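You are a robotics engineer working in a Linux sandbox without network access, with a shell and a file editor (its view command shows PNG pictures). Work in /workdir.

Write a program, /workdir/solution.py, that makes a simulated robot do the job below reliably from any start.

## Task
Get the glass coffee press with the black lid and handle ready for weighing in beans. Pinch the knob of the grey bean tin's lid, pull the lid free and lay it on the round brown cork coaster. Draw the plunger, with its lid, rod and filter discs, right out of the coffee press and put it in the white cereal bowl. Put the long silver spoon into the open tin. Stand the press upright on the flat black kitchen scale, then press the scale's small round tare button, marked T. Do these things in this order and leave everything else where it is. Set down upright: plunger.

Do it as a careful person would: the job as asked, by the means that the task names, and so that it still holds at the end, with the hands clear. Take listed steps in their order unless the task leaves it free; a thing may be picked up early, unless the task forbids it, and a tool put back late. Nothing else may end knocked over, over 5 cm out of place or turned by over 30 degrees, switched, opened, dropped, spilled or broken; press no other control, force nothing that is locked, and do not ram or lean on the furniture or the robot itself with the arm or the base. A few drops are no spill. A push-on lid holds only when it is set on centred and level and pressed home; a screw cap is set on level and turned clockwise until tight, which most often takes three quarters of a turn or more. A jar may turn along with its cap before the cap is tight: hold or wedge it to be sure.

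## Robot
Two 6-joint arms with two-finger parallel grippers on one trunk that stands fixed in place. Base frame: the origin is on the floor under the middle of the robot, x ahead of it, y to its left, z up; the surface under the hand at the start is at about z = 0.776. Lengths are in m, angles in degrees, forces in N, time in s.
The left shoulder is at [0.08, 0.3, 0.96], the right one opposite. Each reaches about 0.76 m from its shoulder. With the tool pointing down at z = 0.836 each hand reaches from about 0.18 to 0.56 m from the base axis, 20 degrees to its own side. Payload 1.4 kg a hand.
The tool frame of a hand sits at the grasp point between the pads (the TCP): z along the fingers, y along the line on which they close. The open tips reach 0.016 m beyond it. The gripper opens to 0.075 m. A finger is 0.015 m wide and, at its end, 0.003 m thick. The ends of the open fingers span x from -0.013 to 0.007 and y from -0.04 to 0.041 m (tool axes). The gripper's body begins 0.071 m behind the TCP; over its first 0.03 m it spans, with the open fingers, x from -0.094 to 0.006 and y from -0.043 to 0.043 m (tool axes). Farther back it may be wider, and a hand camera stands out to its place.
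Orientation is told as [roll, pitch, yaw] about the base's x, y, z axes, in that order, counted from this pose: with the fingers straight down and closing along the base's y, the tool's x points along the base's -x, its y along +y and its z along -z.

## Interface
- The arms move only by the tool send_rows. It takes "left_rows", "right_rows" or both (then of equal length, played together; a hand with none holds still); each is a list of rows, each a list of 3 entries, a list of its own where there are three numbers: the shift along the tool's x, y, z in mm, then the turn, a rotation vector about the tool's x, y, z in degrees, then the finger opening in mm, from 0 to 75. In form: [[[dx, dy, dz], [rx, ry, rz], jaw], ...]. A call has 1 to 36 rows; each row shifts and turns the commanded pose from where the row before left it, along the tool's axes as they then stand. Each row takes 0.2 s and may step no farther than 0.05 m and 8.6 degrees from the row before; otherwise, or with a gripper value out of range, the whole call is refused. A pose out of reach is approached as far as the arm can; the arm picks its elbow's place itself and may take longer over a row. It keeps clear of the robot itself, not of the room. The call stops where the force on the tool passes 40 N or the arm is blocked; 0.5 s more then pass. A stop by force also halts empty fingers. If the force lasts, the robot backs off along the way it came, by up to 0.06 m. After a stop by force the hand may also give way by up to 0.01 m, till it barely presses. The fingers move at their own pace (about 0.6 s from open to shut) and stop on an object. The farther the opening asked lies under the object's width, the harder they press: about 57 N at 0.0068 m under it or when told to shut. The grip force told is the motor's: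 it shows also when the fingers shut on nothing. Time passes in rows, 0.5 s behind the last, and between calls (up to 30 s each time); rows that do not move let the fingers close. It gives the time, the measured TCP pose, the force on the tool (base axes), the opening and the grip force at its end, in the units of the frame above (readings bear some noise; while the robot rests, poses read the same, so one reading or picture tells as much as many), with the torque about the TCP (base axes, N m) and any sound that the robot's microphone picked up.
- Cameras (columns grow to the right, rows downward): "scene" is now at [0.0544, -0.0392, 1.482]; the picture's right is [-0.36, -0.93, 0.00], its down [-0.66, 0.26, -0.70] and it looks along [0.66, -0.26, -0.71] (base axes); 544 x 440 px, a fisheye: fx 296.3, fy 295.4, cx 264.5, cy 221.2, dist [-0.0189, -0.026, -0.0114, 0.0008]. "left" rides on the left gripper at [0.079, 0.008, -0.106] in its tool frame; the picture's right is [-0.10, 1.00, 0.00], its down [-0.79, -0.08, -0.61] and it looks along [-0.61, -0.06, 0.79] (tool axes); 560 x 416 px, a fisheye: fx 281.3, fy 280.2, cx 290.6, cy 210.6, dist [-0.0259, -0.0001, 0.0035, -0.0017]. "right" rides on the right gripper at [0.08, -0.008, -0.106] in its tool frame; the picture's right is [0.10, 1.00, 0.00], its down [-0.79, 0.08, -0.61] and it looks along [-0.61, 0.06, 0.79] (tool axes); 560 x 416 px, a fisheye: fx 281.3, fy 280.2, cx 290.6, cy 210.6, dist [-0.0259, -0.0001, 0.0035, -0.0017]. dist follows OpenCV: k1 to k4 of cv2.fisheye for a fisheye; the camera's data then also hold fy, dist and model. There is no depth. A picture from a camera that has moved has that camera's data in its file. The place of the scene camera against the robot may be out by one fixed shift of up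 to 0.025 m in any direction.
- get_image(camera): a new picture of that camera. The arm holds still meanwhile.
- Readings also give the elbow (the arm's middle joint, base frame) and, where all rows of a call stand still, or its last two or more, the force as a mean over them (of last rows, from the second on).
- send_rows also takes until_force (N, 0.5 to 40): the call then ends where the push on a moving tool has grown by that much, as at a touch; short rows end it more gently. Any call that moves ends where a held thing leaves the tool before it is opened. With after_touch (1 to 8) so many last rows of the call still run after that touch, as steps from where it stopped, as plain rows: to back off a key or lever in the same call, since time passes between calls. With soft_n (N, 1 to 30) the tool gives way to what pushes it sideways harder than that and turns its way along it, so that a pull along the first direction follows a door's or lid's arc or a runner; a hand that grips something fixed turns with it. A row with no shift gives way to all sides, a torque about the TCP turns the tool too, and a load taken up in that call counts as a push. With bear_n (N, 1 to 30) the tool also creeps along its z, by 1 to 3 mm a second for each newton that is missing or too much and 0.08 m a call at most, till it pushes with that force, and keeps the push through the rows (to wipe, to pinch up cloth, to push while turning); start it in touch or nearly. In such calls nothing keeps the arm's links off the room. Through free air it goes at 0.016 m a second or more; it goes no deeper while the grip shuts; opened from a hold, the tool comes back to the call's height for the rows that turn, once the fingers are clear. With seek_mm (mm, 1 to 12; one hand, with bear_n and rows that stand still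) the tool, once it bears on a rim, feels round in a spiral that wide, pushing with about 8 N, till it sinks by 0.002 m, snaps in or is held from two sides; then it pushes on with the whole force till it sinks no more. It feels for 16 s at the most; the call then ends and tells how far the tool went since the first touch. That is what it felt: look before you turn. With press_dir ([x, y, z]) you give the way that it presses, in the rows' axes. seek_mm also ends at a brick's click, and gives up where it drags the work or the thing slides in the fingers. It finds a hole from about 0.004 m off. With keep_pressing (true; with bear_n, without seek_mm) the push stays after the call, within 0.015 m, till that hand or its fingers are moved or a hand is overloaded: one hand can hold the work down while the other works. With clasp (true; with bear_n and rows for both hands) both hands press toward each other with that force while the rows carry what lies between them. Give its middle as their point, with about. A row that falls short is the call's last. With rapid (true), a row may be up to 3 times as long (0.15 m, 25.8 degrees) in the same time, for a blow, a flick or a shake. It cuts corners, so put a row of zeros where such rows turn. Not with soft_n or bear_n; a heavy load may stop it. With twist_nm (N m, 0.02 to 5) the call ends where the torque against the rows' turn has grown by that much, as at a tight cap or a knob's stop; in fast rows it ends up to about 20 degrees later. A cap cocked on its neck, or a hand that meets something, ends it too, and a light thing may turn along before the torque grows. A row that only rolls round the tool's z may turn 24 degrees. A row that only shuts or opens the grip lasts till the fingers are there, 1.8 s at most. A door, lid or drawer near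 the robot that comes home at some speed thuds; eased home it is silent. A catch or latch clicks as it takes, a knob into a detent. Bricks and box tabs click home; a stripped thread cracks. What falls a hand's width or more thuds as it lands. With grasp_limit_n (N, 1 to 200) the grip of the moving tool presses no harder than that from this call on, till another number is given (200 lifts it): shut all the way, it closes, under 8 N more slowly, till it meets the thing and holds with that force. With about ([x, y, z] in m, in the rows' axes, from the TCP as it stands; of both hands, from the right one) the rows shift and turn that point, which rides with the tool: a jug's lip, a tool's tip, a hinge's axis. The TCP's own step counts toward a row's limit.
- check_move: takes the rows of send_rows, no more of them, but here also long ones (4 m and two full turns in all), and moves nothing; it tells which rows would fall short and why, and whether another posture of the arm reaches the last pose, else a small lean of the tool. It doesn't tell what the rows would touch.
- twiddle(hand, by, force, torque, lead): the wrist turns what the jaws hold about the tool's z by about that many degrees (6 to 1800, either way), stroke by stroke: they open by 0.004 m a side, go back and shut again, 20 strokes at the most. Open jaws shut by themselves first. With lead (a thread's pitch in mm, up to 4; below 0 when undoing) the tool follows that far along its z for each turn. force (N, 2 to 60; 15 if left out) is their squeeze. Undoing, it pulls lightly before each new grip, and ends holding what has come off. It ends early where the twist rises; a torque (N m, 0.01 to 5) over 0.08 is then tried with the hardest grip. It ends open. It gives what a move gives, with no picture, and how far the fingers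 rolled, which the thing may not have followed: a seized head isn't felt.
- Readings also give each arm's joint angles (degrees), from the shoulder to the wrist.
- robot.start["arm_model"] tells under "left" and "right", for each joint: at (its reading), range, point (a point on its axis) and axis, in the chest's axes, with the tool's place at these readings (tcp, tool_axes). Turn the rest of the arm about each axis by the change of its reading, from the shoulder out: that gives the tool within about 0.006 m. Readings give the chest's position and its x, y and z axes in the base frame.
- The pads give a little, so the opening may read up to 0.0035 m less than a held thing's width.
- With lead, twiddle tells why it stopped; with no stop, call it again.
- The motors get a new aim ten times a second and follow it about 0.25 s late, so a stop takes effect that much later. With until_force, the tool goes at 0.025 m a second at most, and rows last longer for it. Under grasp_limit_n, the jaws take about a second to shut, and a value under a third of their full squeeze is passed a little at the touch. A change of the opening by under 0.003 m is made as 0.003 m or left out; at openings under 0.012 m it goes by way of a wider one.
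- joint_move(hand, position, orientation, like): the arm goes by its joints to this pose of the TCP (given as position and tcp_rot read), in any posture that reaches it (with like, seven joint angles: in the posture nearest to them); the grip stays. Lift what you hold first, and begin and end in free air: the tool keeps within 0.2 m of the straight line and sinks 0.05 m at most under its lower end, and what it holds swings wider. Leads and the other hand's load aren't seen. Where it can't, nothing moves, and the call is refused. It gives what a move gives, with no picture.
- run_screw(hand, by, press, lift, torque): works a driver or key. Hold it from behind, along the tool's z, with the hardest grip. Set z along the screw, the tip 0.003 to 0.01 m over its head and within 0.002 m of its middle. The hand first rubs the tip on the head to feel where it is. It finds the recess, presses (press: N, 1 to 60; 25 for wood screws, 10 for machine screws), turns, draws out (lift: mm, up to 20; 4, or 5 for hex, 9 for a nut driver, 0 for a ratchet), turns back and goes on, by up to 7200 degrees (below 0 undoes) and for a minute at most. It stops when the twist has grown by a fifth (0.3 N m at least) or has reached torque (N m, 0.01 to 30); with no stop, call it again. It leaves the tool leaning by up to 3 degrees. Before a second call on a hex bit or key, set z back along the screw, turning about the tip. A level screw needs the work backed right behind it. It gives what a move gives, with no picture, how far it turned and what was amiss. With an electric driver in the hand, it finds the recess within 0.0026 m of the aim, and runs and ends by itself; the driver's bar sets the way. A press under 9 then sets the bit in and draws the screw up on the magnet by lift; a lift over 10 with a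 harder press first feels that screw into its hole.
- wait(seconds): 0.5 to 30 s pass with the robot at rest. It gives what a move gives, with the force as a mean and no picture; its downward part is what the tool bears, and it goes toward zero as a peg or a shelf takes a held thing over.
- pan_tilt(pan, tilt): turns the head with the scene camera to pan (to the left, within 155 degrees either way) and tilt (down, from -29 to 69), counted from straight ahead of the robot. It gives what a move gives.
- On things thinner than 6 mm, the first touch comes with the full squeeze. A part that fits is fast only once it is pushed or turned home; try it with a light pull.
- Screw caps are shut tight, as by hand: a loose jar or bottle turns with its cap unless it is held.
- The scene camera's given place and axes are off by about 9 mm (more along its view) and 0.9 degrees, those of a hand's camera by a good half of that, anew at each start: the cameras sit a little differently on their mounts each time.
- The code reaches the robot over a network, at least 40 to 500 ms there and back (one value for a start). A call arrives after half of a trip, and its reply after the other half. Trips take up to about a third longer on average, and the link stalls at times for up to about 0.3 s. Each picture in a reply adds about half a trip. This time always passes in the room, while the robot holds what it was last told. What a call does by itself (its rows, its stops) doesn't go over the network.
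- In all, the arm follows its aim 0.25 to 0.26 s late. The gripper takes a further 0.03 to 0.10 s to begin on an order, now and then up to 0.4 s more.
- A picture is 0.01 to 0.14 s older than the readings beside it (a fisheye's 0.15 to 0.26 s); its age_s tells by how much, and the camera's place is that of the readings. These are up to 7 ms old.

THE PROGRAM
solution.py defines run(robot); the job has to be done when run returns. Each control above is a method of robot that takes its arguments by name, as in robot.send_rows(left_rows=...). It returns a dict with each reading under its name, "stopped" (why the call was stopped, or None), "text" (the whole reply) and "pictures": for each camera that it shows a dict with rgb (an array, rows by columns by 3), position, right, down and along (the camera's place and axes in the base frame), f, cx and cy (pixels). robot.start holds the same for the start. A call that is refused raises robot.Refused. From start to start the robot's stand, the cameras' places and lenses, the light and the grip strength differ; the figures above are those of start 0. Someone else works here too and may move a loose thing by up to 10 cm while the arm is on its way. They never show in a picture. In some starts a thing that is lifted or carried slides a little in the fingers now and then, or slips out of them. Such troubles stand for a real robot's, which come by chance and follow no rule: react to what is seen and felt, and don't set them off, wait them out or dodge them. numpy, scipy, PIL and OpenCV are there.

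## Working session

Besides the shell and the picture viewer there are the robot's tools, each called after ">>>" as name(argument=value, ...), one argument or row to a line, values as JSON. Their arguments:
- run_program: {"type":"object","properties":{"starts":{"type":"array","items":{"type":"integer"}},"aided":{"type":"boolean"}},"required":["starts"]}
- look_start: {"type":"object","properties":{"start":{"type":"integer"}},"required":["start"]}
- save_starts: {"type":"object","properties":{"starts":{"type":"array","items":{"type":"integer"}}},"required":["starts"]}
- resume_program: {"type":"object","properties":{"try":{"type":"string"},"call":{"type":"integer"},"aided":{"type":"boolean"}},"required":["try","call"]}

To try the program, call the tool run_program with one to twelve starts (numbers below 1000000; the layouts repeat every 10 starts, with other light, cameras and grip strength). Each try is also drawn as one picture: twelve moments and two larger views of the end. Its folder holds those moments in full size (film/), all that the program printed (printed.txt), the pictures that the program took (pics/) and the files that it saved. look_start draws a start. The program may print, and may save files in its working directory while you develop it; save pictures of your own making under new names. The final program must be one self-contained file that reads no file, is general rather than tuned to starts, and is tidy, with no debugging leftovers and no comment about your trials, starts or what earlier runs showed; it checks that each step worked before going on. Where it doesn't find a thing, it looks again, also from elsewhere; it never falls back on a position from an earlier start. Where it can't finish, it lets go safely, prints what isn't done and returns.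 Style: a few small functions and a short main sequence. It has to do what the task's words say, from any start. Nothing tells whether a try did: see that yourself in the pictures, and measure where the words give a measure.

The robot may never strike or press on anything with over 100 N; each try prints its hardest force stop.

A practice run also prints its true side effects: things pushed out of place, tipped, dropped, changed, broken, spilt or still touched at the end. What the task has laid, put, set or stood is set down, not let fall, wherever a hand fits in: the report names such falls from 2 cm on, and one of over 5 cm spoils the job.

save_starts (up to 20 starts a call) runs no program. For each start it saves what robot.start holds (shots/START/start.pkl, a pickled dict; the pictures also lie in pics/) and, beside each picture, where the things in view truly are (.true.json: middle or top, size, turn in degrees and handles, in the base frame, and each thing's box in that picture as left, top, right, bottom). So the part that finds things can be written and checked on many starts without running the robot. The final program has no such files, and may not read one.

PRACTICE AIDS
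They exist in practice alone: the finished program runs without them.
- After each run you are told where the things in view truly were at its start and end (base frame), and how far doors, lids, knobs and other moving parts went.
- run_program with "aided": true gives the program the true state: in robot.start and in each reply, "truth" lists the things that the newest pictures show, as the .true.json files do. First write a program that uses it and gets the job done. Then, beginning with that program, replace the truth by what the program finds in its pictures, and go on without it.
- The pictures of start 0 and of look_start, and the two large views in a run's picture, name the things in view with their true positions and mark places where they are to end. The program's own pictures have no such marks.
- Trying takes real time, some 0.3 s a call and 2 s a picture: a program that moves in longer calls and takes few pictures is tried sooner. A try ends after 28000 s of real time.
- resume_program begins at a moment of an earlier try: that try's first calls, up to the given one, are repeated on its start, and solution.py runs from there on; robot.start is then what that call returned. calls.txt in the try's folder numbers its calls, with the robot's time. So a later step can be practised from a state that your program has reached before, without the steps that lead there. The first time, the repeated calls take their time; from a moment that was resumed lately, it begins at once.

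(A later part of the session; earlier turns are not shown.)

```bash
cd /workdir && ls -la . src dev runs && cat src/p1_geometry.py
```

```text
.:
total 44
drwxr-xr-x  9 agent agent 4096 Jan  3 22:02 .
drwxr-xr-x 22 root  root  4096 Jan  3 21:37 ..
drwxr-xr-x  2 agent agent 4096 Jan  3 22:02 dev
drwxr-xr-x  2 agent agent 4096 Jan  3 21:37 pics
drwxr-xr-x  8 agent agent 4096 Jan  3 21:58 runs
drwxr-xr-x 62 agent agent 4096 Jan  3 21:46 shots
-rw-r--r--  1 agent agent 5408 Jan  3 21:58 solution.py
drwxr-xr-x  2 agent agent 4096 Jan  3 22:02 src
drwxr-xr-x  3 agent agent 4096 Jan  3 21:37 start0
drwxr-xr-x  2 agent agent 4096 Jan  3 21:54 tmp

dev:
total 92
drwxr-xr-x 2 agent agent 4096 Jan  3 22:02 .
drwxr-xr-x 9 agent agent 4096 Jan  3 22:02 ..
-rw-r--r-- 1 agent agent  442 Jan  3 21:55 S.json
-rw-r--r-- 1 agent agent  872 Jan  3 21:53 cam.py
-rw-r--r-- 1 agent agent 1488 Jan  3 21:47 e1.py
-rw-r--r-- 1 agent agent 1807 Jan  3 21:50 e2.py
-rw-r--r-- 1 agent agent  511 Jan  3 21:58 e3.py
-rw-r--r-- 1 agent agent 4897 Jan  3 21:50 kin.py
-rw-r--r-- 1 agent agent  733 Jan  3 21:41 lay.py
-rw-r--r-- 1 agent agent  801 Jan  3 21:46 lay2.py
-rw-r--r-- 1 agent agent  949 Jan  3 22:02 lib.py
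-rw-r--r-- 1 agent agent  905 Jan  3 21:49 mont.py
-rw-r--r-- 1 agent agent  376 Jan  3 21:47 t0.py
-rw-r--r-- 1 agent agent  966 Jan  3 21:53 t1.py
-rw-r--r-- 1 agent agent 2420 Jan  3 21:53 t2.py
-rw-r--r-- 1 agent agent 1868 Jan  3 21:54 t3.py
-rw-r--r-- 1 agent agent 1173 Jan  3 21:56 t4.py
-rw-r--r-- 1 agent agent 1671 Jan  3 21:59 t5.py
-rw-r--r-- 1 agent agent 2876 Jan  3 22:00 t6.py
-rw-r--r-- 1 agent agent 1002 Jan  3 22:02 t7.py
-rw-r--r-- 1 agent agent 6506 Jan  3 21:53 vis.py

runs:
total 32
drwxr-xr-x 8 agent agent 4096 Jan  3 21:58 .
drwxr-xr-x 9 agent agent 4096 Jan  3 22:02 ..
drwxr-xr-x 4 agent agent 4096 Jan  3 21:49 004_start0
drwxr-xr-x 4 agent agent 4096 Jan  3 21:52 005_start0
drwxr-xr-x 4 agent agent 4096 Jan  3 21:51 005_start3
drwxr-xr-x 4 agent agent 4096 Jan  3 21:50 005_start7
drwxr-xr-x 4 agent agent 4096 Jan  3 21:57 006_start0
drwxr-xr-x 4 agent agent 4096 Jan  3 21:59 007_start0

src:
total 36
drwxr-xr-x 2 agent agent  4096 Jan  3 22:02 .
drwxr-xr-x 9 agent agent  4096 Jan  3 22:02 ..
-rw-r--r-- 1 agent agent  6682 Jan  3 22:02 p1_geometry.py
-rw-r--r-- 1 agent agent 16957 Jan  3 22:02 p2_vision.py
"""Gets a coffee press ready for weighing in beans.

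Things are found by fitting their outlines to the pictures. The same fits calibrate the arms and the
cameras, so all poses below are true poses (4 x 4, base frame, metres) unless called readings.
"""
import itertools

import cv2
import numpy as np
from scipy.spatial.transform import Rotation

SIDE = {"left": 1, "right": -1}
UP = np.array([0.0, 0.0, 1.0])


class Trouble(Exception):
    """A step did not go as planned."""


# ---------------------------------------------------------------- poses and arm geometry

UPPER_ARM, FOREARM, WRIST, ELBOW_CRANK = 0.264, 0.2522, 0.074, np.radians(13.76)
HAND = np.array([0.044, 0.0, 0.1664])
JOINT_MIN = np.radians([-148, -88, 2, -88, 2, -118])
JOINT_MAX = np.radians([173, 118, 175, 88, 178, 118])


def shift(x=0.0, y=0.0, z=0.0):
    pose = np.eye(4)
    pose[:3, 3] = x, y, z
    return pose


def spin(axis, angle):
    """Turn about the x (0), y (1) or z (2) axis, in radians."""
    pose, i, j = np.eye(4), (axis + 1) % 3, (axis + 2) % 3
    pose[i, i] = pose[j, j] = np.cos(angle)
    pose[j, i] = np.sin(angle)
    pose[i, j] = -pose[j, i]
    return pose


def from_twist(twist):
    pose = shift(*twist[:3])
    pose[:3, :3] = cv2.Rodrigues(np.array(twist[3:], float))[0]
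    return pose


def to_twist(pose):
    return np.r_[pose[:3, 3], Rotation.from_matrix(pose[:3, :3]).as_rotvec()]


def inverse(pose):
    return np.linalg.inv(pose)


def apply(pose, points):
    return np.asarray(points) @ pose[:3, :3].T + pose[:3, 3]


def unit(vectors):
    return vectors / (np.linalg.norm(vectors, axis=-1, keepdims=True) + 1e-12)


def gap(a, b):
    """Distance (m) and angle (degrees) between two poses."""
    cosine = (np.sum(a[:3, :3] * b[:3, :3]) - 1) / 2
    return np.linalg.norm(a[:3, 3] - b[:3, 3]), np.degrees(np.arccos(np.clip(cosine, -1, 1)))


def tilt_of(pose):
    return np.degrees(np.arccos(np.clip(pose[2, 2], -1, 1)))


def pointing(heading, tilt, roll=0.0):
    """Tool orientation: fingers raised by tilt from straight down toward heading, then rolled (degrees)."""
    return spin(2, np.radians(heading)) @ spin(1, np.radians(180 - tilt)) @ spin(2, np.radians(roll))


def line(a, b, step=0.02, turn=6.0):
    """Poses along the straight way from a (left out) to b."""
    distance, angle = gap(a, b)
    count, twist = int(max(distance / step, angle / turn)) + 1, to_twist(inverse(a) @ b)
    return [a @ from_twist(twist * (i + 1) / count) for i in range(count)]


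def shoulder(hand):
    return np.array([0.06, 0.3 * SIDE[hand], 0.96])


def bearing(hand, point):
    x, y = point[:2] - shoulder(hand)[:2]
    return np.degrees(np.arctan2(y, x))


def links(hand, q):
    """Frames of the shoulder, the elbow, the two wrist joints and the tool."""
    side = SIDE[hand]
    upper = shift(*shoulder(hand)) @ spin(2, -side * q[0]) @ shift(0.02) @ spin(1, q[1])
    fore = upper @ shift(z=UPPER_ARM) @ spin(1, q[2] - ELBOW_CRANK)
    pitch = fore @ shift(z=FOREARM) @ spin(1, q[3] + ELBOW_CRANK)
    yaw = pitch @ shift(z=WRIST) @ spin(0, -side * (q[4] - np.pi / 2))
    return upper, fore, pitch, yaw, yaw @ spin(2, -side * q[5]) @ shift(*HAND)


def solve_joints(hand, pose):
    """Joint angles for a tool pose, and how much farther (m) the arm could stretch."""
    side = SIDE[hand]
    wrist = apply(pose, -HAND) - shoulder(hand)
    heading = np.arctan2(wrist[1], wrist[0])
    axes = spin(2, -heading) @ pose
    yaw, pitch = np.arcsin(np.clip(axes[1, 2], -1, 1)), np.arctan2(axes[0, 2], axes[2, 2]) % (2 * np.pi)
    rest = spin(0, yaw) @ spin(1, -pitch) @ axes
    out, up = np.hypot(*wrist[:2]) - 0.02 - WRIST * np.sin(pitch), wrist[2] - WRIST * np.cos(pitch)
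    span = np.hypot(out, up)
    bend = np.arccos(np.clip((span ** 2 - UPPER_ARM ** 2 - FOREARM ** 2) / (2 * UPPER_ARM * FOREARM), -1, 1))
    lean = np.arctan2(out, up) - np.arctan2(FOREARM * np.sin(bend), UPPER_ARM + FOREARM * np.cos(bend))
    q = [-side * heading, lean, bend + ELBOW_CRANK, pitch - lean - bend - ELBOW_CRANK,
         np.pi / 2 + side * yaw, -side * np.arctan2(rest[1, 0], rest[0, 0])]
    return np.array(q), UPPER_ARM + FOREARM - span


# ---------------------------------------------------------------- shapes: lists of (convex points, tone)

DARK, LIGHT, BROWN, GREY = range(4)


def lathe(profile, x=0.0, y=0.0, widen=1.0):
    """Points of a round solid from (radius, height) pairs, all given in mm."""
    angle = np.linspace(0, 2 * np.pi, 48, endpoint=False)
    rings = [np.c_[x + r * np.cos(angle), y + widen * r * np.sin(angle), np.full(48, z)] for r, z in profile]
    return np.vstack(rings) / 1000


def slab(width, depth, corner, heights, x=0.0, y=0.0):
    ring = [(corner, z) for z in heights]
    return np.vstack([lathe(ring, x + i * (width / 2 - corner), y + j * (depth / 2 - corner))
                      for i in (-1, 1) for j in (-1, 1)])


def tube(path, radius, width):
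    angle = np.linspace(-1.4, 1.4, 7)
    balls = [lathe(zip(radius * np.cos(angle), z + radius * np.sin(angle)), x, 0, width / radius)[::3] for x, z in path]
    return [np.vstack(pair) for pair in zip(balls, balls[1:])]


def gripper(opening):
    tip = [(5.5, 0, 17.7), (5.5, 3.5, 17.7), (-10.3, 0, 10), (6, 0, -10.2), (6, 8.1, -10.2), (-48.7, 2.8, -30), (0, 0, -30)]
    root = [(6, 8.1, -10.2), (0, 0, -10.2), (6, 24, -48), (6, 24, -78), (6, 0, -78), (-48.7, 2.8, -30),
            (-94, 2.8, -52), (-94, 0, -78), (-94, 20, -78)]
    fingers = [(np.array(part) / 1000 + [0, opening / 2, 0]) * [1, side, 1] for side in (-1, 1) for part in (tip, root)]
    return [(part, DARK) for part in fingers + [slab(100, 96, 1, [-60, -150], x=-44)]]


COASTER = [(lathe([(50, 0), (50, 6)]), BROWN)]
TIN = [(lathe([(45.5, 0), (45.5, 90)]), GREY)]
LID = [(lathe([(6, 110), (10.6, 113), (10.6, 117.6), (8, 119.5)]), BROWN), (lathe([(5, 102), (5, 110)]), BROWN),
       (lathe([(48, 77), (48, 91.5), (42, 97.5), (5, 102)]), GREY)]
PLUNGER = [(lathe([(5, 204), (14.3, 209.3), (15.3, 221), (10, 224.5)]), DARK),
           (lathe([(48.6, 172.7), (48.6, 184), (42, 188), (3, 190)]), DARK)]
PRESS = [(lathe([(46, 0), (49, 4), (49, 48.2)]), DARK), (lathe([(48.8, 127.2), (48.8, 148.7)]), DARK)] + [
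    (part, DARK) for part in tube([(50, 141.4), (81, 141.4), (92, 136.4), (97, 125.4),
                                   (97, 58.7), (92, 47.7), (81, 42.7), (50, 42.7)], 6.8, 10.1)]
BOWL = [(lathe([(28.5, 0), (46.2, 12), (61.3, 28), (71.2, 48), (74.9, 66), (73.9, 68)]), LIGHT)]
SCALE = [(slab(62.6, 25.7, 0.1, [18], y=-85), LIGHT), (slab(170, 220, 20.5, [2.4, 18]), DARK)]
SPOON = [(lathe([(12, 0), (30, 10)], x=64, widen=0.65), GREY), (slab(132, 12, 5, [6, 14], x=-28), GREY)]
```

```bash
cd /workdir && cat src/p2_vision.py
```

```text
# ---------------------------------------------------------------- pictures and outlines

def sample(image, pixels):
    return cv2.remap(image, pixels.astype(np.float32), None, cv2.INTER_LINEAR)


def read_pose(readings, hand):
    pose = shift(*readings[hand + "_position"])
    pose[:3, :3] = Rotation.from_euler("xyz", readings[hand + "_tcp_rot"], degrees=True).as_matrix()
    return pose @ pointing(0, 0)


class View:
    """A fisheye picture with the readings that go with it."""

    def __init__(self, camera, picture, readings):
        self.camera = camera
        self.focal, self.centre = np.array([picture["f"], picture["fy"]]), np.array([picture["cx"], picture["cy"]])
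        self.bend = np.r_[np.array(picture["dist"])[::-1], 1.0]
        self.joints = {hand: solve_joints(hand, read_pose(readings, hand))[0] for hand in SIDE}
        self.opening = {hand: readings[hand + "_width"] for hand in SIDE}
        self.mount = shift(*picture["position"])
        self.mount[:3, :3] = Rotation.from_matrix(np.c_[picture["right"], picture["down"], picture["along"]]).as_matrix()
        if camera in SIDE:
            self.mount = inverse(read_pose(readings, camera)) @ self.mount
        rgb = np.asarray(picture["rgb"], np.float32)
        red, green, blue = np.moveaxis(np.log(cv2.GaussianBlur(rgb, (0, 0), 0.7) + 25), 2, 0)
        self.maps = np.dstack([(red + green + blue) / 3, red - blue, (red + blue) / 2 - green])
        offset = (np.dstack(np.indices(red.shape)[::-1]) - self.centre) / self.focal
        self.lit = cv2.erode((np.linalg.norm(offset, axis=2) < 1.02).astype(np.float32), np.ones((5, 5)), borderValue=0)

    def project(self, points):
        """Pixels of points given in the camera's axes."""
        radius = np.hypot(points[..., 0], points[..., 1]) + 1e-12
        angle = np.arctan2(radius, points[..., 2])
        bent = angle * np.polyval(self.bend, np.minimum(angle, 1.2) ** 2)
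        return points[..., :2] * (bent / radius)[..., None] * self.focal + self.centre

    def paint(self, mask, points):
        """Clears the mask where a convex solid (camera's axes) covers the picture."""
        points = points[points[:, 2] > 0.005]
        if len(points) > 2:
            hull = points[cv2.convexHull((points[:, :2] / points[:, 2:]).astype(np.float32), returnPoints=False)[:, 0]]
            rim = np.linspace(hull, np.roll(hull, -1, 0), 6, endpoint=False, axis=1).reshape(-1, 3)
            cv2.fillPoly(mask, [np.round(self.project(rim)).astype(np.int32)], 0)


def outline(shape, eye, count):
    """Points on a shape's outline as seen from eye, with their outward directions and tones."""
    ahead = unit(np.mean([points.mean(0) for points, _ in shape], 0) - eye)
    across = unit(np.cross(ahead, np.eye(3)[np.argmin(abs(ahead))]))
    axes = np.c_[across, np.cross(ahead, across)]

    def flat(points):
        return (points - eye) @ axes / np.maximum((points - eye) @ ahead, 1e-3)[:, None]

    def outside(spots, hull):
        corners = flat(hull)
        sides, offsets = np.roll(corners, -1, 0) - corners, spots[:, None] - corners
        return (sides[:, 0] * offsets[..., 1] - sides[:, 1] * offsets[..., 0]).min(1) < 0

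    hulls = [p[cv2.convexHull((flat(p) * 1000).astype(np.float32), returnPoints=False)[:, 0]] for p, _ in shape]
    marks = [np.r_[0, np.cumsum(np.linalg.norm(unit(np.roll(h, -1, 0) - eye) - unit(h - eye), axis=1))] for h in hulls]
    step, found = sum(mark[-1] for mark in marks) / count, []
    for i, (hull, mark) in enumerate(zip(hulls, marks)):
        along = np.arange(step / 2, mark[-1], step)
        k = np.searchsorted(mark, along) - 1
        side = (np.roll(hull, -1, 0) - hull)[k]
        points = hull[k] + side * ((along - mark[k]) / (mark[k + 1] - mark[k]))[:, None]
        outward = unit(np.cross(side, points - eye))
        keep, spots = np.ones(len(points), bool), flat(points + outward * 0.001)
        for j, other in enumerate(hulls):
            if j < i or (j > i and shape[j][1] == shape[i][1]):
                keep &= outside(spots, other)
        found.append((points[keep], outward[keep], np.full(keep.sum(), shape[i][1])))
    return [np.concatenate(column) for column in zip(*found)]


def contrast(step, tone):
    """How clearly a step (inside less outside) looks like the edge of that tone; 1 is plain to see."""
    if tone == GREY:
        return np.hypot(step[..., 0] / 0.05, step[..., 2] / 0.02)
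    return step[..., 1] / 0.06 if tone == BROWN else step[..., 0] / (0.06 if tone == LIGHT else -0.08)


def find_edges(view, clear, points, outward, tones, reach):
    """The likeliest edge within reach (px) across each outline point: pixel, normal, weight and whether in view."""
    pixels = view.project(points)
    normals = unit(view.project(points + outward * 1e-4) - pixels)
    offsets = np.arange(-reach - 1.5, reach + 1.6, 0.5)
    spots = pixels[:, None] + normals[:, None] * offsets[:, None]
    values, usable = sample(view.maps, spots), sample(clear, spots) > 0.99
    steps, strength = values[:, :-4] - values[:, 4:], np.zeros((len(points), len(offsets) - 4))
    for tone in set(tones):
        strength[tones == tone] = np.maximum(contrast(steps[tones == tone], tone), 0)
    before, here, after = strength[:, :-2], strength[:, 1:-1], strength[:, 2:]
    peaks = here * (here >= before) * (here > after) * usable[:, :-6] * usable[:, 6:]
    best = np.arange(len(points)), np.argmax(np.tanh(peaks / 1.5) * np.exp(-(offsets[3:-3] / reach) ** 2), 1)
    nudge = (after[best] - before[best]) / np.maximum(2 * here[best] - before[best] - after[best], 1e-6)
    offset = offsets[3:-3][best[1]] + 0.25 * np.clip(nudge, -1, 1)
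    seen = usable[:, len(offsets) // 2 - 3] & usable[:, len(offsets) // 2 + 3]
    return pixels + normals * offset[:, None], normals, np.tanh(peaks[best]) ** 2 * seen, seen


# ---------------------------------------------------------------- what is known of the robot and the counter

def spread(shifts, turns):
    """Standard deviations of a twist, from mm and degrees."""
    return np.r_[np.broadcast_to(shifts, 3) / 1000, np.radians(np.broadcast_to(turns, 3))]


def arm_balls(hand, q):
    """Balls (x, y, z, radius) that cover an arm from the shoulder to the wrist."""
    upper, fore, pitch, yaw, _ = links(hand, q)
    parts = [(upper, [(0, 0, z) for z in (0, 0.07, 0.14, 0.2, 0.264)], 0.052),
             (fore, [(-0.05, 0, 0.03), (-0.04, 0, 0.09), (-0.025, 0, 0.15), (-0.012, 0, 0.2)], 0.045),
             (pitch, [(0, 0, 0), (-0.065, 0, WRIST), (0, 0, WRIST)], 0.042), (yaw, [(0, 0, 0.04)], 0.036)]
    return np.vstack([np.c_[apply(frame, points), np.full(len(points), radius)] for frame, points, radius in parts])


class World:
    """One Gaussian estimate of the counter's height, the robot's errors and the things' poses."""

    SLACK = spread(2.0, 0.4)

    def __init__(self, readings):
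        self.slots, self.mean, self.cov = {}, np.zeros(0), np.zeros((0, 0))
        self.shape, self.holder, self.base = {}, {}, {}
        self.first = {hand: solve_joints(hand, read_pose(readings, hand))[0] for hand in SIDE}
        self.joints, self.last_seen = dict(self.first), dict(self.first)
        self.reset("counter", [0.012])
        self.mean[self.slots["counter"]] = 0.775
        self.reset("scene mount", spread([6, 6, 12], 0.7))
        self.reset("scene base", [0.01] * 3)
        for hand in SIDE:
            self.reset(hand + " mount", spread([2.5, 2.5, 6], 0.35))
            self.reset(hand + " base", [0.004] * 3)
            self.reset(hand + " joints", np.radians([0.5, 0.8, 1.5, 3, 2.5, 3.5]))
            self.reset(hand + " slack", self.SLACK)

    def reset(self, name, deviations):
        if name not in self.slots:
            self.slots[name] = np.arange(len(deviations)) + len(self.mean)
            self.mean, self.cov = np.pad(self.mean, (0, len(deviations))), np.pad(self.cov, (0, len(deviations)))
        self.fade(name, 0.0, np.asarray(deviations))

    def fade(self, name, kept, deviations):
        slot = self.slots[name]
        self.mean[slot] *= kept
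        self.cov[slot] *= kept
        self.cov[:, slot] *= kept
        self.loosen(name, deviations * np.sqrt(1 - kept ** 2))

    def loosen(self, name, deviations):
        self.cov[self.slots[name], self.slots[name]] += deviations ** 2

    def put(self, name, pose, deviations, holder=None, shape=None):
        """Notes a thing's pose; it then rides on that hand, or without one on the counter."""
        self.shape[name] = shape or self.shape[name]
        self.holder[name] = holder
        self.base[name] = inverse(self.carrier(holder, self.joints, self.mean)) @ pose
        self.reset(name, deviations)

    def forget(self, name):
        self.base.pop(name, None)

    @property
    def counter(self):
        return self.mean[self.slots["counter"][0]]

    def drift(self, hand, state):
        """Shift of the whole arm; the joints' errors leave the fingertips in place in the first posture."""
        q = self.first[hand]
        moved = links(hand, q + state[self.slots[hand + " joints"]])[-1] - links(hand, q)[-1]
        return state[self.slots[hand + " base"]] - moved[:3, 3]

    def carrier(self, hand, joints, state):
        if hand is None:
            return shift(z=state[self.slots["counter"][0]])
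        tool = links(hand, joints[hand] + state[self.slots[hand + " joints"]])[-1]
        return shift(*self.drift(hand, state)) @ tool @ from_twist(state[self.slots[hand + " slack"]])

    def pose(self, name):
        """Pose of a hand's tool or of a thing."""
        if name in SIDE:
            return self.carrier(name, self.joints, self.mean)
        return self.carrier(self.holder[name], self.joints, self.mean) @ self.grip(name)

    def grip(self, name):
        """Pose of a thing on what carries it."""
        return self.base[name] @ from_twist(self.mean[self.slots[name]])

    def in_camera(self, view, names, state):
        """Poses in the camera's axes: of things, of a hand's tool, or (None) of the base."""
        hands = {view.camera, *names, *(self.holder.get(name) for name in names)} & set(SIDE)
        carriers = {hand: self.carrier(hand, view.joints, state) for hand in (None, *hands)}
        stand = carriers[view.camera] if view.camera in SIDE else shift(*state[self.slots["scene base"]])
        camera = inverse(stand @ view.mount @ from_twist(state[self.slots[view.camera + " mount"]]))
        return [camera if name is None else camera @ carriers[name] if name in SIDE else
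                camera @ carriers[self.holder[name]] @ self.base[name] @ from_twist(state[self.slots[name]]) for name in names]

    def clear_mask(self, view, name=None):
        """Where in the picture neither the robot nor another thing hides this thing (without one: the counter)."""
        mask = view.lit.copy()
        if name in SIDE:
            return mask
        names = [None, *SIDE, *self.base]
        poses = dict(zip(names, self.in_camera(view, names, self.mean)))
        ball = lathe([(700, -700), (1000, 0), (700, 700)])[::4]
        for hand in SIDE:
            for points, _ in gripper(view.opening[hand]):
                view.paint(mask, apply(poses[hand], points))
            if hand != view.camera:
                for *centre, radius in arm_balls(hand, view.joints[hand]):
                    view.paint(mask, apply(poses[None], centre) + ball * radius)
        depth = {other: np.linalg.norm(apply(poses[other], self.shape[other][0][0].mean(0))) for other in self.base}
        for other in self.base:
            if name is None or depth[other] < depth[name]:
                for points, _ in self.shape[other]:
                    view.paint(mask, apply(poses[other], points))
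        return cv2.erode(mask, np.ones((5, 5)))

    def contour(self, view, name, pose):
        eye = inverse(pose)[:3, 3]
        if name not in SIDE:
            return outline(self.shape[name], eye, 70 + 25 * len(self.shape[name]))
        points, outward, tones = outline(gripper(view.opening[name])[:4], eye, 300)
        near_tip = (points[:, 2] > -0.042) & (points[:, 0] > -0.048)
        return points[near_tip], outward[near_tip], tones[near_tip]

    def slopes(self, view, names):
        """How each thing's pose in the camera changes with the state."""
        slopes = np.zeros((len(names), 6, len(self.mean)))
        back = [inverse(pose) for pose in self.in_camera(view, names, self.mean)]
        owners = {view.camera, "counter", *names, *(self.holder.get(name) for name in names)}
        for i in np.concatenate([slot for name, slot in self.slots.items() if name.split()[0] in owners]):
            state = self.mean.copy()
            state[i] += 1e-5
            for k, pose in enumerate(self.in_camera(view, names, state)):
                slopes[k, :, i] = (pose @ back[k])[[0, 1, 2, 2, 0, 1], [3, 3, 3, 1, 2, 0]] / 1e-5
        return slopes

    def align(self, view, masks, slopes, state, reaches):
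        """Pulls the outlines onto the edges. Gives the state, its covariance and (matched, seen) points by thing."""
        names = list(masks)
        contours = [self.contour(view, name, pose) for name, pose in zip(names, self.in_camera(view, names, state))]
        for reach in reaches:
            info, pull, scores = np.zeros_like(self.cov), np.zeros(len(state)), {}
            for name, pose, (points, outward, tones) in zip(names, self.in_camera(view, names, state), contours):
                points = apply(pose, points)
                edges, normals, weights, seen = find_edges(view, masks[name], points, outward @ pose[:3, :3].T, tones, reach)
                misses = ((view.project(points[:, None] + 1e-5 * np.eye(4, 3)) - edges[:, None]) * normals[:, None]).sum(2)
                miss, gradient = misses[:, 3], (misses[:, :3] - misses[:, 3:]) / 1e-5
                rows = np.c_[gradient, np.cross(points, gradient)] @ slopes[name]
                scores[name] = (weights * np.exp(-(miss / 1.5) ** 2)).sum(), seen.sum()
                weights = weights / (1 + (miss / (0.6 * reach)) ** 2) ** 2 / (0.6 * reach) ** 2
                info += rows.T @ (rows * weights[:, None])
                pull += rows.T @ (weights * (rows @ (state - self.mean) - miss))
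            cov = np.linalg.solve(np.eye(len(state)) + self.cov @ info, self.cov)
            state = self.mean + cov @ pull
        return state, (cov + cov.T) / 2, scores

    def fit(self, view, names):
        """The best alignment of these things from several guesses, as many as the doubt about them calls for."""
        masks = {name: self.clear_mask(view, name) for name in names}
        slopes = dict(zip(names, self.slopes(view, names)))
        doubt = 0.0
        for name, pose in zip(names, self.in_camera(view, names, self.mean)):
            sway = slopes[name][:3] + np.cross(slopes[name][3:].T, pose[:3, 3]).T
            doubt = max(doubt, np.sqrt(np.trace(sway @ self.cov @ sway.T)) / np.linalg.norm(pose[:3, 3]) * view.focal[0])
        guesses = np.random.default_rng(0).multivariate_normal(self.mean, self.cov, int(min(doubt, 20)), check_valid="ignore")
        reaches = [reach for reach in (20, 14, 14, 10, 10, 7, 7, 5, 4, 3) if reach <= max(1.5 * doubt, 7)]
        tries = [self.align(view, masks, slopes, guess, reaches) for guess in (self.mean, *guesses)]
        firmness = np.linalg.pinv(self.cov, rcond=1e-12, hermitian=True)

        def merit(result):
            change = result[0] - self.mean
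            return sum(matched for matched, _ in result[2].values()) - 0.5 * change @ firmness @ change

        return self.align(view, masks, slopes, max(tries, key=merit)[0], (4, 3, 3))

    def observe(self, view, names):
        """Takes in those of the named things that match the picture, and tells which these are."""
        while names:
            state, cov, scores = self.fit(view, names)
            DEBUG(view, scores)
            good = [name for name in names if scores[name][0] > max(12, 0.45 * scores[name][1])]
            if good == names:
                self.mean, self.cov = state, cov
                break
            names = good
        return names

    def in_view(self, view):
        """Things of which enough of the outline should show in the picture."""
        names = [name for name in self.base if name != "spoon"]
        shown = []
        for name, pose in zip(names, self.in_camera(view, names, self.mean)):
            if pose[2, 3] > 0:
                pixels = view.project(apply(pose, self.contour(view, name, pose)[0]))
                if sample(self.clear_mask(view, name), pixels[None]).mean() > 0.25:
                    shown.append(name)
        return shown

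    def age(self, view):
        """The arm's small errors change with its posture."""
        hand = view.camera
        self.fade(hand + " slack", np.exp(-np.linalg.norm(view.joints[hand] - self.last_seen[hand]) - 0.03), self.SLACK)
        self.last_seen[hand] = view.joints[hand]
```

```bash
cd /workdir && cat dev/lib.py dev/kin.py dev/t7.py dev/mont.py dev/lay.py
```

```text
import sys,pickle,glob,time,json
sys.path.insert(0,'/workdir/dev')
from mont import mont
LAST={}
def DEBUG(view,scores): LAST.update(scores)
for f in sorted(glob.glob('/workdir/src/p*.py')): exec(compile(open(f).read(),f,'exec'))
np.set_printoptions(suppress=True,linewidth=200)
TRUE=dict(press='plunger',tin='bean tin',coaster='coaster',bowl='cereal bowl',scale='kitchen scale',spoon='spoon')
def truepose(T,m):
    t=T[TRUE[m]]; return shift(*t['centre'][:2],T['bean tin']['foot_top_z'][0])@spin(2,np.radians(t['yaw']))
def overlay(w,v,rgb):
    im=rgb[...,::-1].copy(); names=list(w.base)+([v.camera] if v.camera in SIDE else [])
    for n,P in zip(names,w.in_camera(v,names,w.mean)):
        for u,vv in v.project(apply(P,w.contour(v,n,P)[0])):
            if 0<=u<im.shape[1]-1 and 0<=vv<im.shape[0]-1: im[int(round(vv)),int(round(u))]=(0,255,0)
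    return im
def fmt(sc): return ' '.join(f'{k}:{a/max(b,1):.2f}/{b}' for k,(a,b) in sc.items())
import numpy as np, pickle, time
from scipy.spatial.transform import Rotation as Rot
UP=np.array([0,0,1.]); DOWN=np.diag([-1.,1,-1])
SIDE={'left':1,'right':-1}
L1,L2,OFF,L3,L4,TX=0.264,0.2522,np.radians(13.76),0.074,0.1664,0.044
LO=np.radians([-148,-88,2,-88,2,-118]);HI=np.radians([173,118,175,88,178,118])
def rz(a): return Rot.from_rotvec([0,0,a]).as_matrix()
def ry(a): return Rot.from_rotvec([0,a,0]).as_matrix()
def rx(a): return Rot.from_rotvec([a,0,0]).as_matrix()
def fk(hand,q):
    s=SIDE[hand]
    R=rz(-s*q[0]); p=np.array([.06,.3*s,.96])+R@[.02,0,0]
    R=R@ry(q[1]); p=p+R@[0,0,L1]
    R=R@ry(q[2]); p=p+R@ry(-OFF)@[0,0,L2]
    R=R@ry(q[3]); p=p+R@[0,0,L3]
    R=R@rx(-s*(q[4]-np.pi/2))@rz(-s*q[5]); p=p+R@[TX,0,L4]
    return p,R
def ik(hand,p,R):
    s=SIDE[hand]
    w=p-R@[TX,0,L4]-[.06,.3*s,.96]
    az=np.arctan2(w[1],w[0]); A=rz(-az)@R; z=A[:,2]
    yaw=np.arcsin(np.clip(z[1],-1,1)); pitch=np.arctan2(z[0],z[2])%(2*np.pi)
    B=(ry(pitch)@rx(-yaw)).T@A; roll=np.arctan2(B[1,0],B[0,0])
    r=np.hypot(w[0],w[1])-.02-L3*np.sin(pitch); h=w[2]-L3*np.cos(pitch)
    d=np.hypot(r,h); c=(d*d-L1*L1-L2*L2)/(2*L1*L2)
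    e=np.arccos(np.clip(c,-1,1)); q1=np.arctan2(r,h)-np.arctan2(L2*np.sin(e),L1+L2*np.cos(e))
    q=np.array([-s*az,q1,e+OFF,pitch-q1-e-OFF,np.pi/2+s*yaw,-s*roll])
    return q,L1+L2-d,np.degrees(min((q-LO).min(),(HI-q).min()))
def read(r,hand):
    return np.array(r[hand+'_position']),Rot.from_euler('xyz',r[hand+'_tcp_rot'],degrees=True).as_matrix()@DOWN
def joints(r,hand): return np.radians(np.delete(r[hand+'_joint angles'],2))
def tool(az,tilt,roll=0):
    return rz(np.radians(az))@ry(-np.radians(tilt))@DOWN@rz(np.radians(roll))

def ok(h,p,R,m=3,d=.004):
    q,sl,mg=ik(h,p,R); return sl>d and mg>m
class Bot:
    def __init__(s,robot):
        s.robot=robot; s.r=robot.start; s.jaw={h:round(robot.start[h+'_width']*1000) if robot.start[h+'_gripper_force']<3 else 0 for h in SIDE}; s.log=[]; s.truth={}
        s.upd(s.r)
    def upd(s,r):
        if 'left_position' in r: s.r=r
        for x in r.get('truth') or []: s.truth[x['name']]=x
    def pose(s,h): return read(s.r,h)
    def play(s,h,poses,hold=0,tag='',**kw):
        rows=[[(R0.T@(p1-p0)*1000).tolist(),Rot.from_matrix(R0.T@R1).as_rotvec(degrees=True).tolist(),s.jaw[h]] for (p0,R0),(p1,R1) in zip(poses,poses[1:])]+[[[0,0,0],[0,0,0],s.jaw[h]]]*hold
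        for i in range(0,len(rows),36):
            r=s.robot.send_rows(**{h+'_rows':rows[i:i+36]},**kw); s.upd(r)
            if r['stopped']: break
        s.show(h,poses[-1],tag)
        return r
    def go(s,h,p=None,R=None,jaw=None,speed=.12,w=35,**kw):
        if jaw is not None: s.jaw[h]=jaw
        p0,R0=s.pose(h)
        p=p0 if p is None else np.array(p,float); R=R0 if R is None else R
        rv=Rot.from_matrix(R0.T@R).as_rotvec()
        n=int(max(1,np.ceil(np.linalg.norm(p-p0)/(speed*.2)),np.ceil(np.degrees(np.linalg.norm(rv))/(w*.2))))
        return s.play(h,[(p0+(p-p0)*t,R0@Rot.from_rotvec(rv*t).as_matrix()) for t in np.linspace(0,1,n+1)],**kw)
    def by(s,h,d,**kw): return s.go(h,s.pose(h)[0]+d,**kw)
    def jgo(s,h,p,R,jaw=None,**kw):
        if jaw is not None: s.jaw[h]=jaw
        q0=ik(h,*s.pose(h))[0]; q1=ik(h,np.array(p,float),R)[0]
        P=[fk(h,q0+(q1-q0)*t) for t in np.linspace(0,1,21)]
        n=int(np.ceil(20*max(max(np.linalg.norm(a[0]-b[0])/.035,Rot.from_matrix(a[1].T@b[1]).magnitude()/np.radians(8)) for a,b in zip(P,P[1:]))))
        return s.play(h,[fk(h,q0+(q1-q0)*t) for t in np.linspace(0,1,n+1)],**kw)
    def show(s,h,t,tag=''):
        r=s.r; p,R=t; pm,Rm=read(r,h)
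        extra={k:v for k,v in r.items() if k not in ('truth','text','pictures','stopped','time_s','chest position','chest axes','head pan, tilt') and not k.startswith(('left_','right_')) and 'allow a turn' not in k}
        print(tag,h[0],r['time_s'],np.round(pm,4),'err',np.round((pm-p)*1000,1),np.round(Rot.from_matrix(Rm@R.T).as_rotvec(degrees=True),1),'F',r[h+'_force'],'w',r[h+'_width'],r[h+'_gripper_force'],extra or '',r['stopped'] or '')
    def pic(s,cam,tag=''):
        r=s.robot.get_image(camera=cam); s.upd(r)
        s.log.append(dict(cam=cam,tag=tag,pic=r['pictures'][cam],r={k:v for k,v in s.r.items() if k!='pictures'},truth=dict(s.truth),now=r.get('truth')))
        return r
    def tr(s,*names):
        for n in names:
            t=s.truth[n]; print('      T',n,{k:v for k,v in t.items() if k not in('name','size','moves','axis','shut_open')})
    def still(s,h,n=2): 
        r=s.robot.wait(seconds=.5); s.upd(r)
    def save(s): pickle.dump(s.log,open('log.pkl','wb'))
CAMP={'left':np.array([.079,.008,-.106]),'right':np.array([.08,-.008,-.106])}
def view(h,target,az,tilt,roll,dist,up=15):
    R=tool(az,tilt,roll); a=np.radians(37.7-up); d=np.array([-np.sin(a),0,np.cos(a)])
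    return np.array(target)-R@(CAMP[h]+d*dist),R
def azim(h,p): return np.degrees(np.arctan2(p[1]-.3*SIDE[h],p[0]-.06))
from lib import *
for run in sys.argv[1:]:
    L=pickle.load(open(run+'/log.pkl','rb')); st=pickle.load(open('shots/%s/start.pkl'%run.split('start')[1],'rb'))
    w=World(st); T=L[0]['truth']; rng=np.random.default_rng(0)
    for m,sh in dict(press=PLUNGER+PRESS,tin=LID+TIN,coaster=COASTER,bowl=BOWL,scale=SCALE).items():
        P=truepose(T,m); P[2,3]=w.counter; w.put(m,P,spread([20,20,.1],[.01,.01,5 if m in('press','scale') else .01]),shape=sh)
    for i,l in enumerate(L):
        t=time.time(); v=View(l['cam'],l['pic'],l['r']); w.joints=v.joints; LAST.clear()
        if v.camera in SIDE: w.age(v); w.observe(v,[v.camera])
        w.observe(v,w.in_view(v))
        print(i,l['tag'],'%.1fs'%(time.time()-t),fmt(LAST),'|',*[np.round((w.pose(m)-truepose(l['truth'],m))[:3,3]*1000).astype(int) for m in ('press','tin','scale')])
    for h in SIDE: print(np.round(np.degrees(w.mean[w.slots[h+' joints']]),1),np.round(w.mean[w.slots[h+' base']]*1000,1),np.round(w.mean[w.slots[h+' mount']]*1000,1))
import sys,cv2,numpy as np,pickle
def mont(ims,cols=3,sc=1.0,gain=1.5,out='tmp/m.png',labels=None):
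    h=max(i.shape[0] for i in ims); w=max(i.shape[1] for i in ims)
    rows=(len(ims)+cols-1)//cols
    M=np.zeros((rows*h,cols*w,3),np.uint8)
    for k,i in enumerate(ims):
        i=np.clip(255*(i/255.)**(1/gain),0,255).astype(np.uint8).copy()
        if labels: cv2.putText(i,str(labels[k]),(4,14),0,.5,(0,255,255),1)
        M[k//cols*h:k//cols*h+i.shape[0],k%cols*w:k%cols*w+i.shape[1]]=i
    cv2.imwrite(out,cv2.resize(M,None,fx=sc,fy=sc,interpolation=cv2.INTER_CUBIC if sc>1 else cv2.INTER_AREA))
if __name__=='__main__':
    L=pickle.load(open(sys.argv[1]+'/log.pkl','rb'))
    idx=[int(i) for i in sys.argv[2].split(',')] if sys.argv[2]!='all' else range(len(L))
    mont([L[i]['pic']['rgb'][...,::-1] for i in idx],int(sys.argv[3]),float(sys.argv[4]),labels=[f"{i} {L[i]['tag']}" for i in idx])
import json,pickle,glob,sys
import numpy as np
for s in map(int,sys.argv[1:]):
    th={}
    for f in glob.glob(f'shots/{s}/pics/*.true.json'):
        for t in json.load(open(f))['things']: th[t['name']]=t
    d=pickle.load(open(f'shots/{s}/start.pkl','rb'))
    print('== start',s,d['head pan, tilt'],d['left_position'],d['right_position'],d['chest position'],d['pictures']['scene']['position'], d['pictures']['scene']['rgb'].shape,d['pictures']['scene']['f'],d['pictures']['left']['rgb'].shape,d['pictures']['left']['f'])
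    for n in sorted(th):
        t=th[n]
        if 'drawer' in n: continue
        print('  %-28s'%n,t.get('centre',t.get('top')),t.get('size',''),t.get('yaw',''),t.get('foot_top_z',''),t.get('handles',''))
```

View /workdir/start0/pics/000_scene.png

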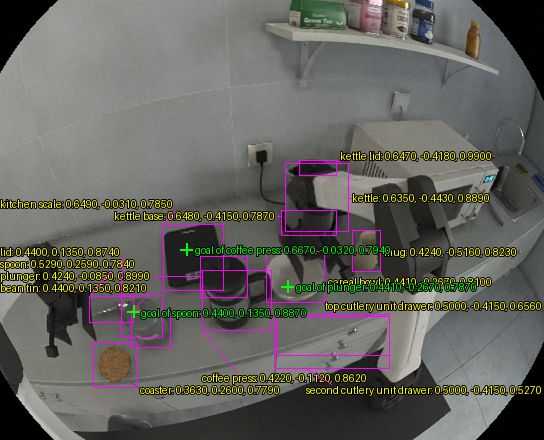

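```bash
cd /workdir && python3 dev/lay.py 0 5 12 && cat dev/e3.py && ls runs/007_start0 runs/007_start0/film
```

```text
== start 0 [-21.3, 45.2] [0.3969, 0.3014, 0.885] [0.3957, -0.2992, 0.8838] [0.0001, -0.0, 0.9598] [ 0.0544 -0.0392  1.482 ] (440, 544, 3) 296.3 (416, 560, 3) 281.3
  bean tin                     [0.44, 0.135, 0.821] [0.091, 0.091, 0.09] -94.0 [0.776, 0.866] 
  cereal bowl                  [0.441, -0.267, 0.81] [0.15, 0.148, 0.068] -94.0 [0.776, 0.844] 
  coaster                      [0.363, 0.26, 0.779] [0.1, 0.1, 0.006] -94.0 [0.776, 0.782] 
  coffee press                 [0.422, -0.112, 0.862] [0.154, 0.096, 0.173] -94.0 [0.776, 0.949] [[0.417, -0.182, 0.871]]
  kettle                       [0.635, -0.443, 0.889] [0.219, 0.156, 0.196] -114.0 [0.792, 0.987] [[0.597, -0.529, 0.905]]
  kettle base                  [0.648, -0.415, 0.787] [0.179, 0.179, 0.023] -114.0 [0.776, 0.799] 
  kettle lid                   [0.647, -0.418, 0.99]    [[0.653, -0.403, 1.014]]
  kitchen scale                [0.649, -0.031, 0.785] [0.17, 0.22, 0.018] -94.0 [0.776, 0.794] 
  kitchen scale pan            [0.667, -0.032, 0.794] [0.146, 0.14] -94.0  
  kitchen scale tare button    [0.559, -0.079, 0.795]    [[0.559, -0.079, 0.796]]
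  lid                          [0.44, 0.135, 0.874] [0.096, 0.096, 0.044] -94.0 [0.852, 0.895] [[0.44, 0.135, 0.891]]
  mug                          [0.424, -0.516, 0.823] [0.116, 0.078, 0.095] -154.0 [0.776, 0.871] [[0.376, -0.539, 0.831]]
  plunger                      [0.424, -0.085, 0.899] [0.098, 0.098, 0.202] -94.0 [0.798, 1.0] [[0.424, -0.085, 0.992]]
  spoon                        [0.529, 0.259, 0.784] [0.189, 0.039, 0.018] -94.0 [0.776, 0.793] [[0.53, 0.285, 0.784]]
== start 5 [-39.1, 25.7] [0.3995, 0.3003, 0.8855] [0.3967, -0.2997, 0.8844] [-0.0002, -0.0001, 0.96] [ 0.0517 -0.0795  1.5222] (440, 544, 3) 296.3 (416, 560, 3) 281.3
  bean tin                     [0.591, -0.162, 0.827] [0.091, 0.091, 0.09] -91.0 [0.782, 0.872] 
  cereal bowl                  [0.612, -0.563, 0.816] [0.15, 0.148, 0.068] -91.0 [0.782, 0.85] 
  clear plastic bag            [0.702, 0.365, 0.783]    
  coaster                      [0.508, -0.04, 0.785] [0.1, 0.1, 0.006] -91.0 [0.782, 0.788] 
  coffee press                 [0.585, -0.409, 0.869] [0.154, 0.096, 0.173] -91.0 [0.782, 0.955] [[0.583, -0.479, 0.877]]
  kitchen scale                [0.807, -0.317, 0.791] [0.17, 0.22, 0.018] -91.0 [0.782, 0.8] 
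  kitchen scale pan            [0.825, -0.317, 0.8] [0.146, 0.14] -91.0  
  lid                          [0.591, -0.162, 0.88] [0.096, 0.096, 0.044] -91.0 [0.858, 0.902] [[0.591, -0.162, 0.897]]
  plunger                      [0.586, -0.382, 0.905] [0.098, 0.098, 0.202] -91.0 [0.804, 1.007] [[0.586, -0.382, 0.998]]
  saucer                       [0.64, 0.632, 0.793] [0.16, 0.16, 0.021] -11.0 [0.782, 0.803] 
  spoon                        [0.674, -0.034, 0.791] [0.189, 0.039, 0.018] -91.0 [0.782, 0.8] [[0.674, -0.008, 0.791]]
== start 12 [43.9, 59.3] [0.1868, 0.6229, 0.8932] [0.3966, -0.3003, 0.8844] [-0.0002, -0.0, 0.9598] [0.0166 0.0601 1.4579] (440, 544, 3) 296.3 (416, 560, 3) 281.3
  bean tin                     [0.252, 0.597, 0.828] [0.091, 0.091, 0.09] -4.0 [0.783, 0.873] 
  cereal bowl                  [0.653, 0.597, 0.817] [0.15, 0.148, 0.068] -4.0 [0.783, 0.851] 
  coaster                      [0.126, 0.522, 0.786] [0.1, 0.1, 0.006] -4.0 [0.783, 0.789] 
  coffee press                 [0.498, 0.578, 0.869] [0.154, 0.096, 0.173] -4.0 [0.783, 0.956] [[0.568, 0.573, 0.878]]
  kitchen scale                [0.418, 0.805, 0.792] [0.17, 0.22, 0.018] -4.0 [0.783, 0.801] 
  kitchen scale pan            [0.42, 0.823, 0.801] [0.146, 0.14] -4.0  
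  kitchen scale tare button    [0.467, 0.715, 0.802]    [[0.467, 0.715, 0.803]]
  lid                          [0.252, 0.597, 0.881] [0.096, 0.096, 0.044] -4.0 [0.859, 0.903] [[0.252, 0.597, 0.898]]
  plunger                      [0.471, 0.58, 0.906] [0.098, 0.098, 0.202] -4.0 [0.805, 1.007] [[0.471, 0.58, 0.999]]
  spoon                        [0.129, 0.687, 0.792] [0.189, 0.039, 0.018] -4.0 [0.783, 0.8] [[0.102, 0.689, 0.791]]
import sys
def run(robot):
    sys.stdout=open('out.txt','w')
    b=Bot(robot)
    for h in SIDE: b.go(h,b.pose(h)[0]+[0,0,.15],tool(0,15))
    b.jgo('right',[.24,-.08,1.24],tool(70,80))
    for roll,jaw in ((-90,75),(0,75),(90,75),(90,0),(0,0)):
        b.jgo('left',[.40,.08,1.1],tool(-25,45,roll),jaw=jaw); b.still('left'); b.pic('right','g')
    b.jgo('left',[.3,.3,1.1],tool(0,50,0),jaw=75)
    for j in (75,50,25,0):
        b.go('right',jaw=j,hold=3); b.pic('right','j')
    b.save(); sys.stdout.flush()
runs/007_start0:
calls.txt
film
film.png
log.pkl
out.txt
pics
printed.txt
solution.py

runs/007_start0/film:
00_0s.png
01_8s.png
02_8s.png
03_16s.png
04_22s.png
05_22s.png
06_28s.png
07_28s.png
08_34s.png
09_41s.png
10_41s.png
11_41s.png
```

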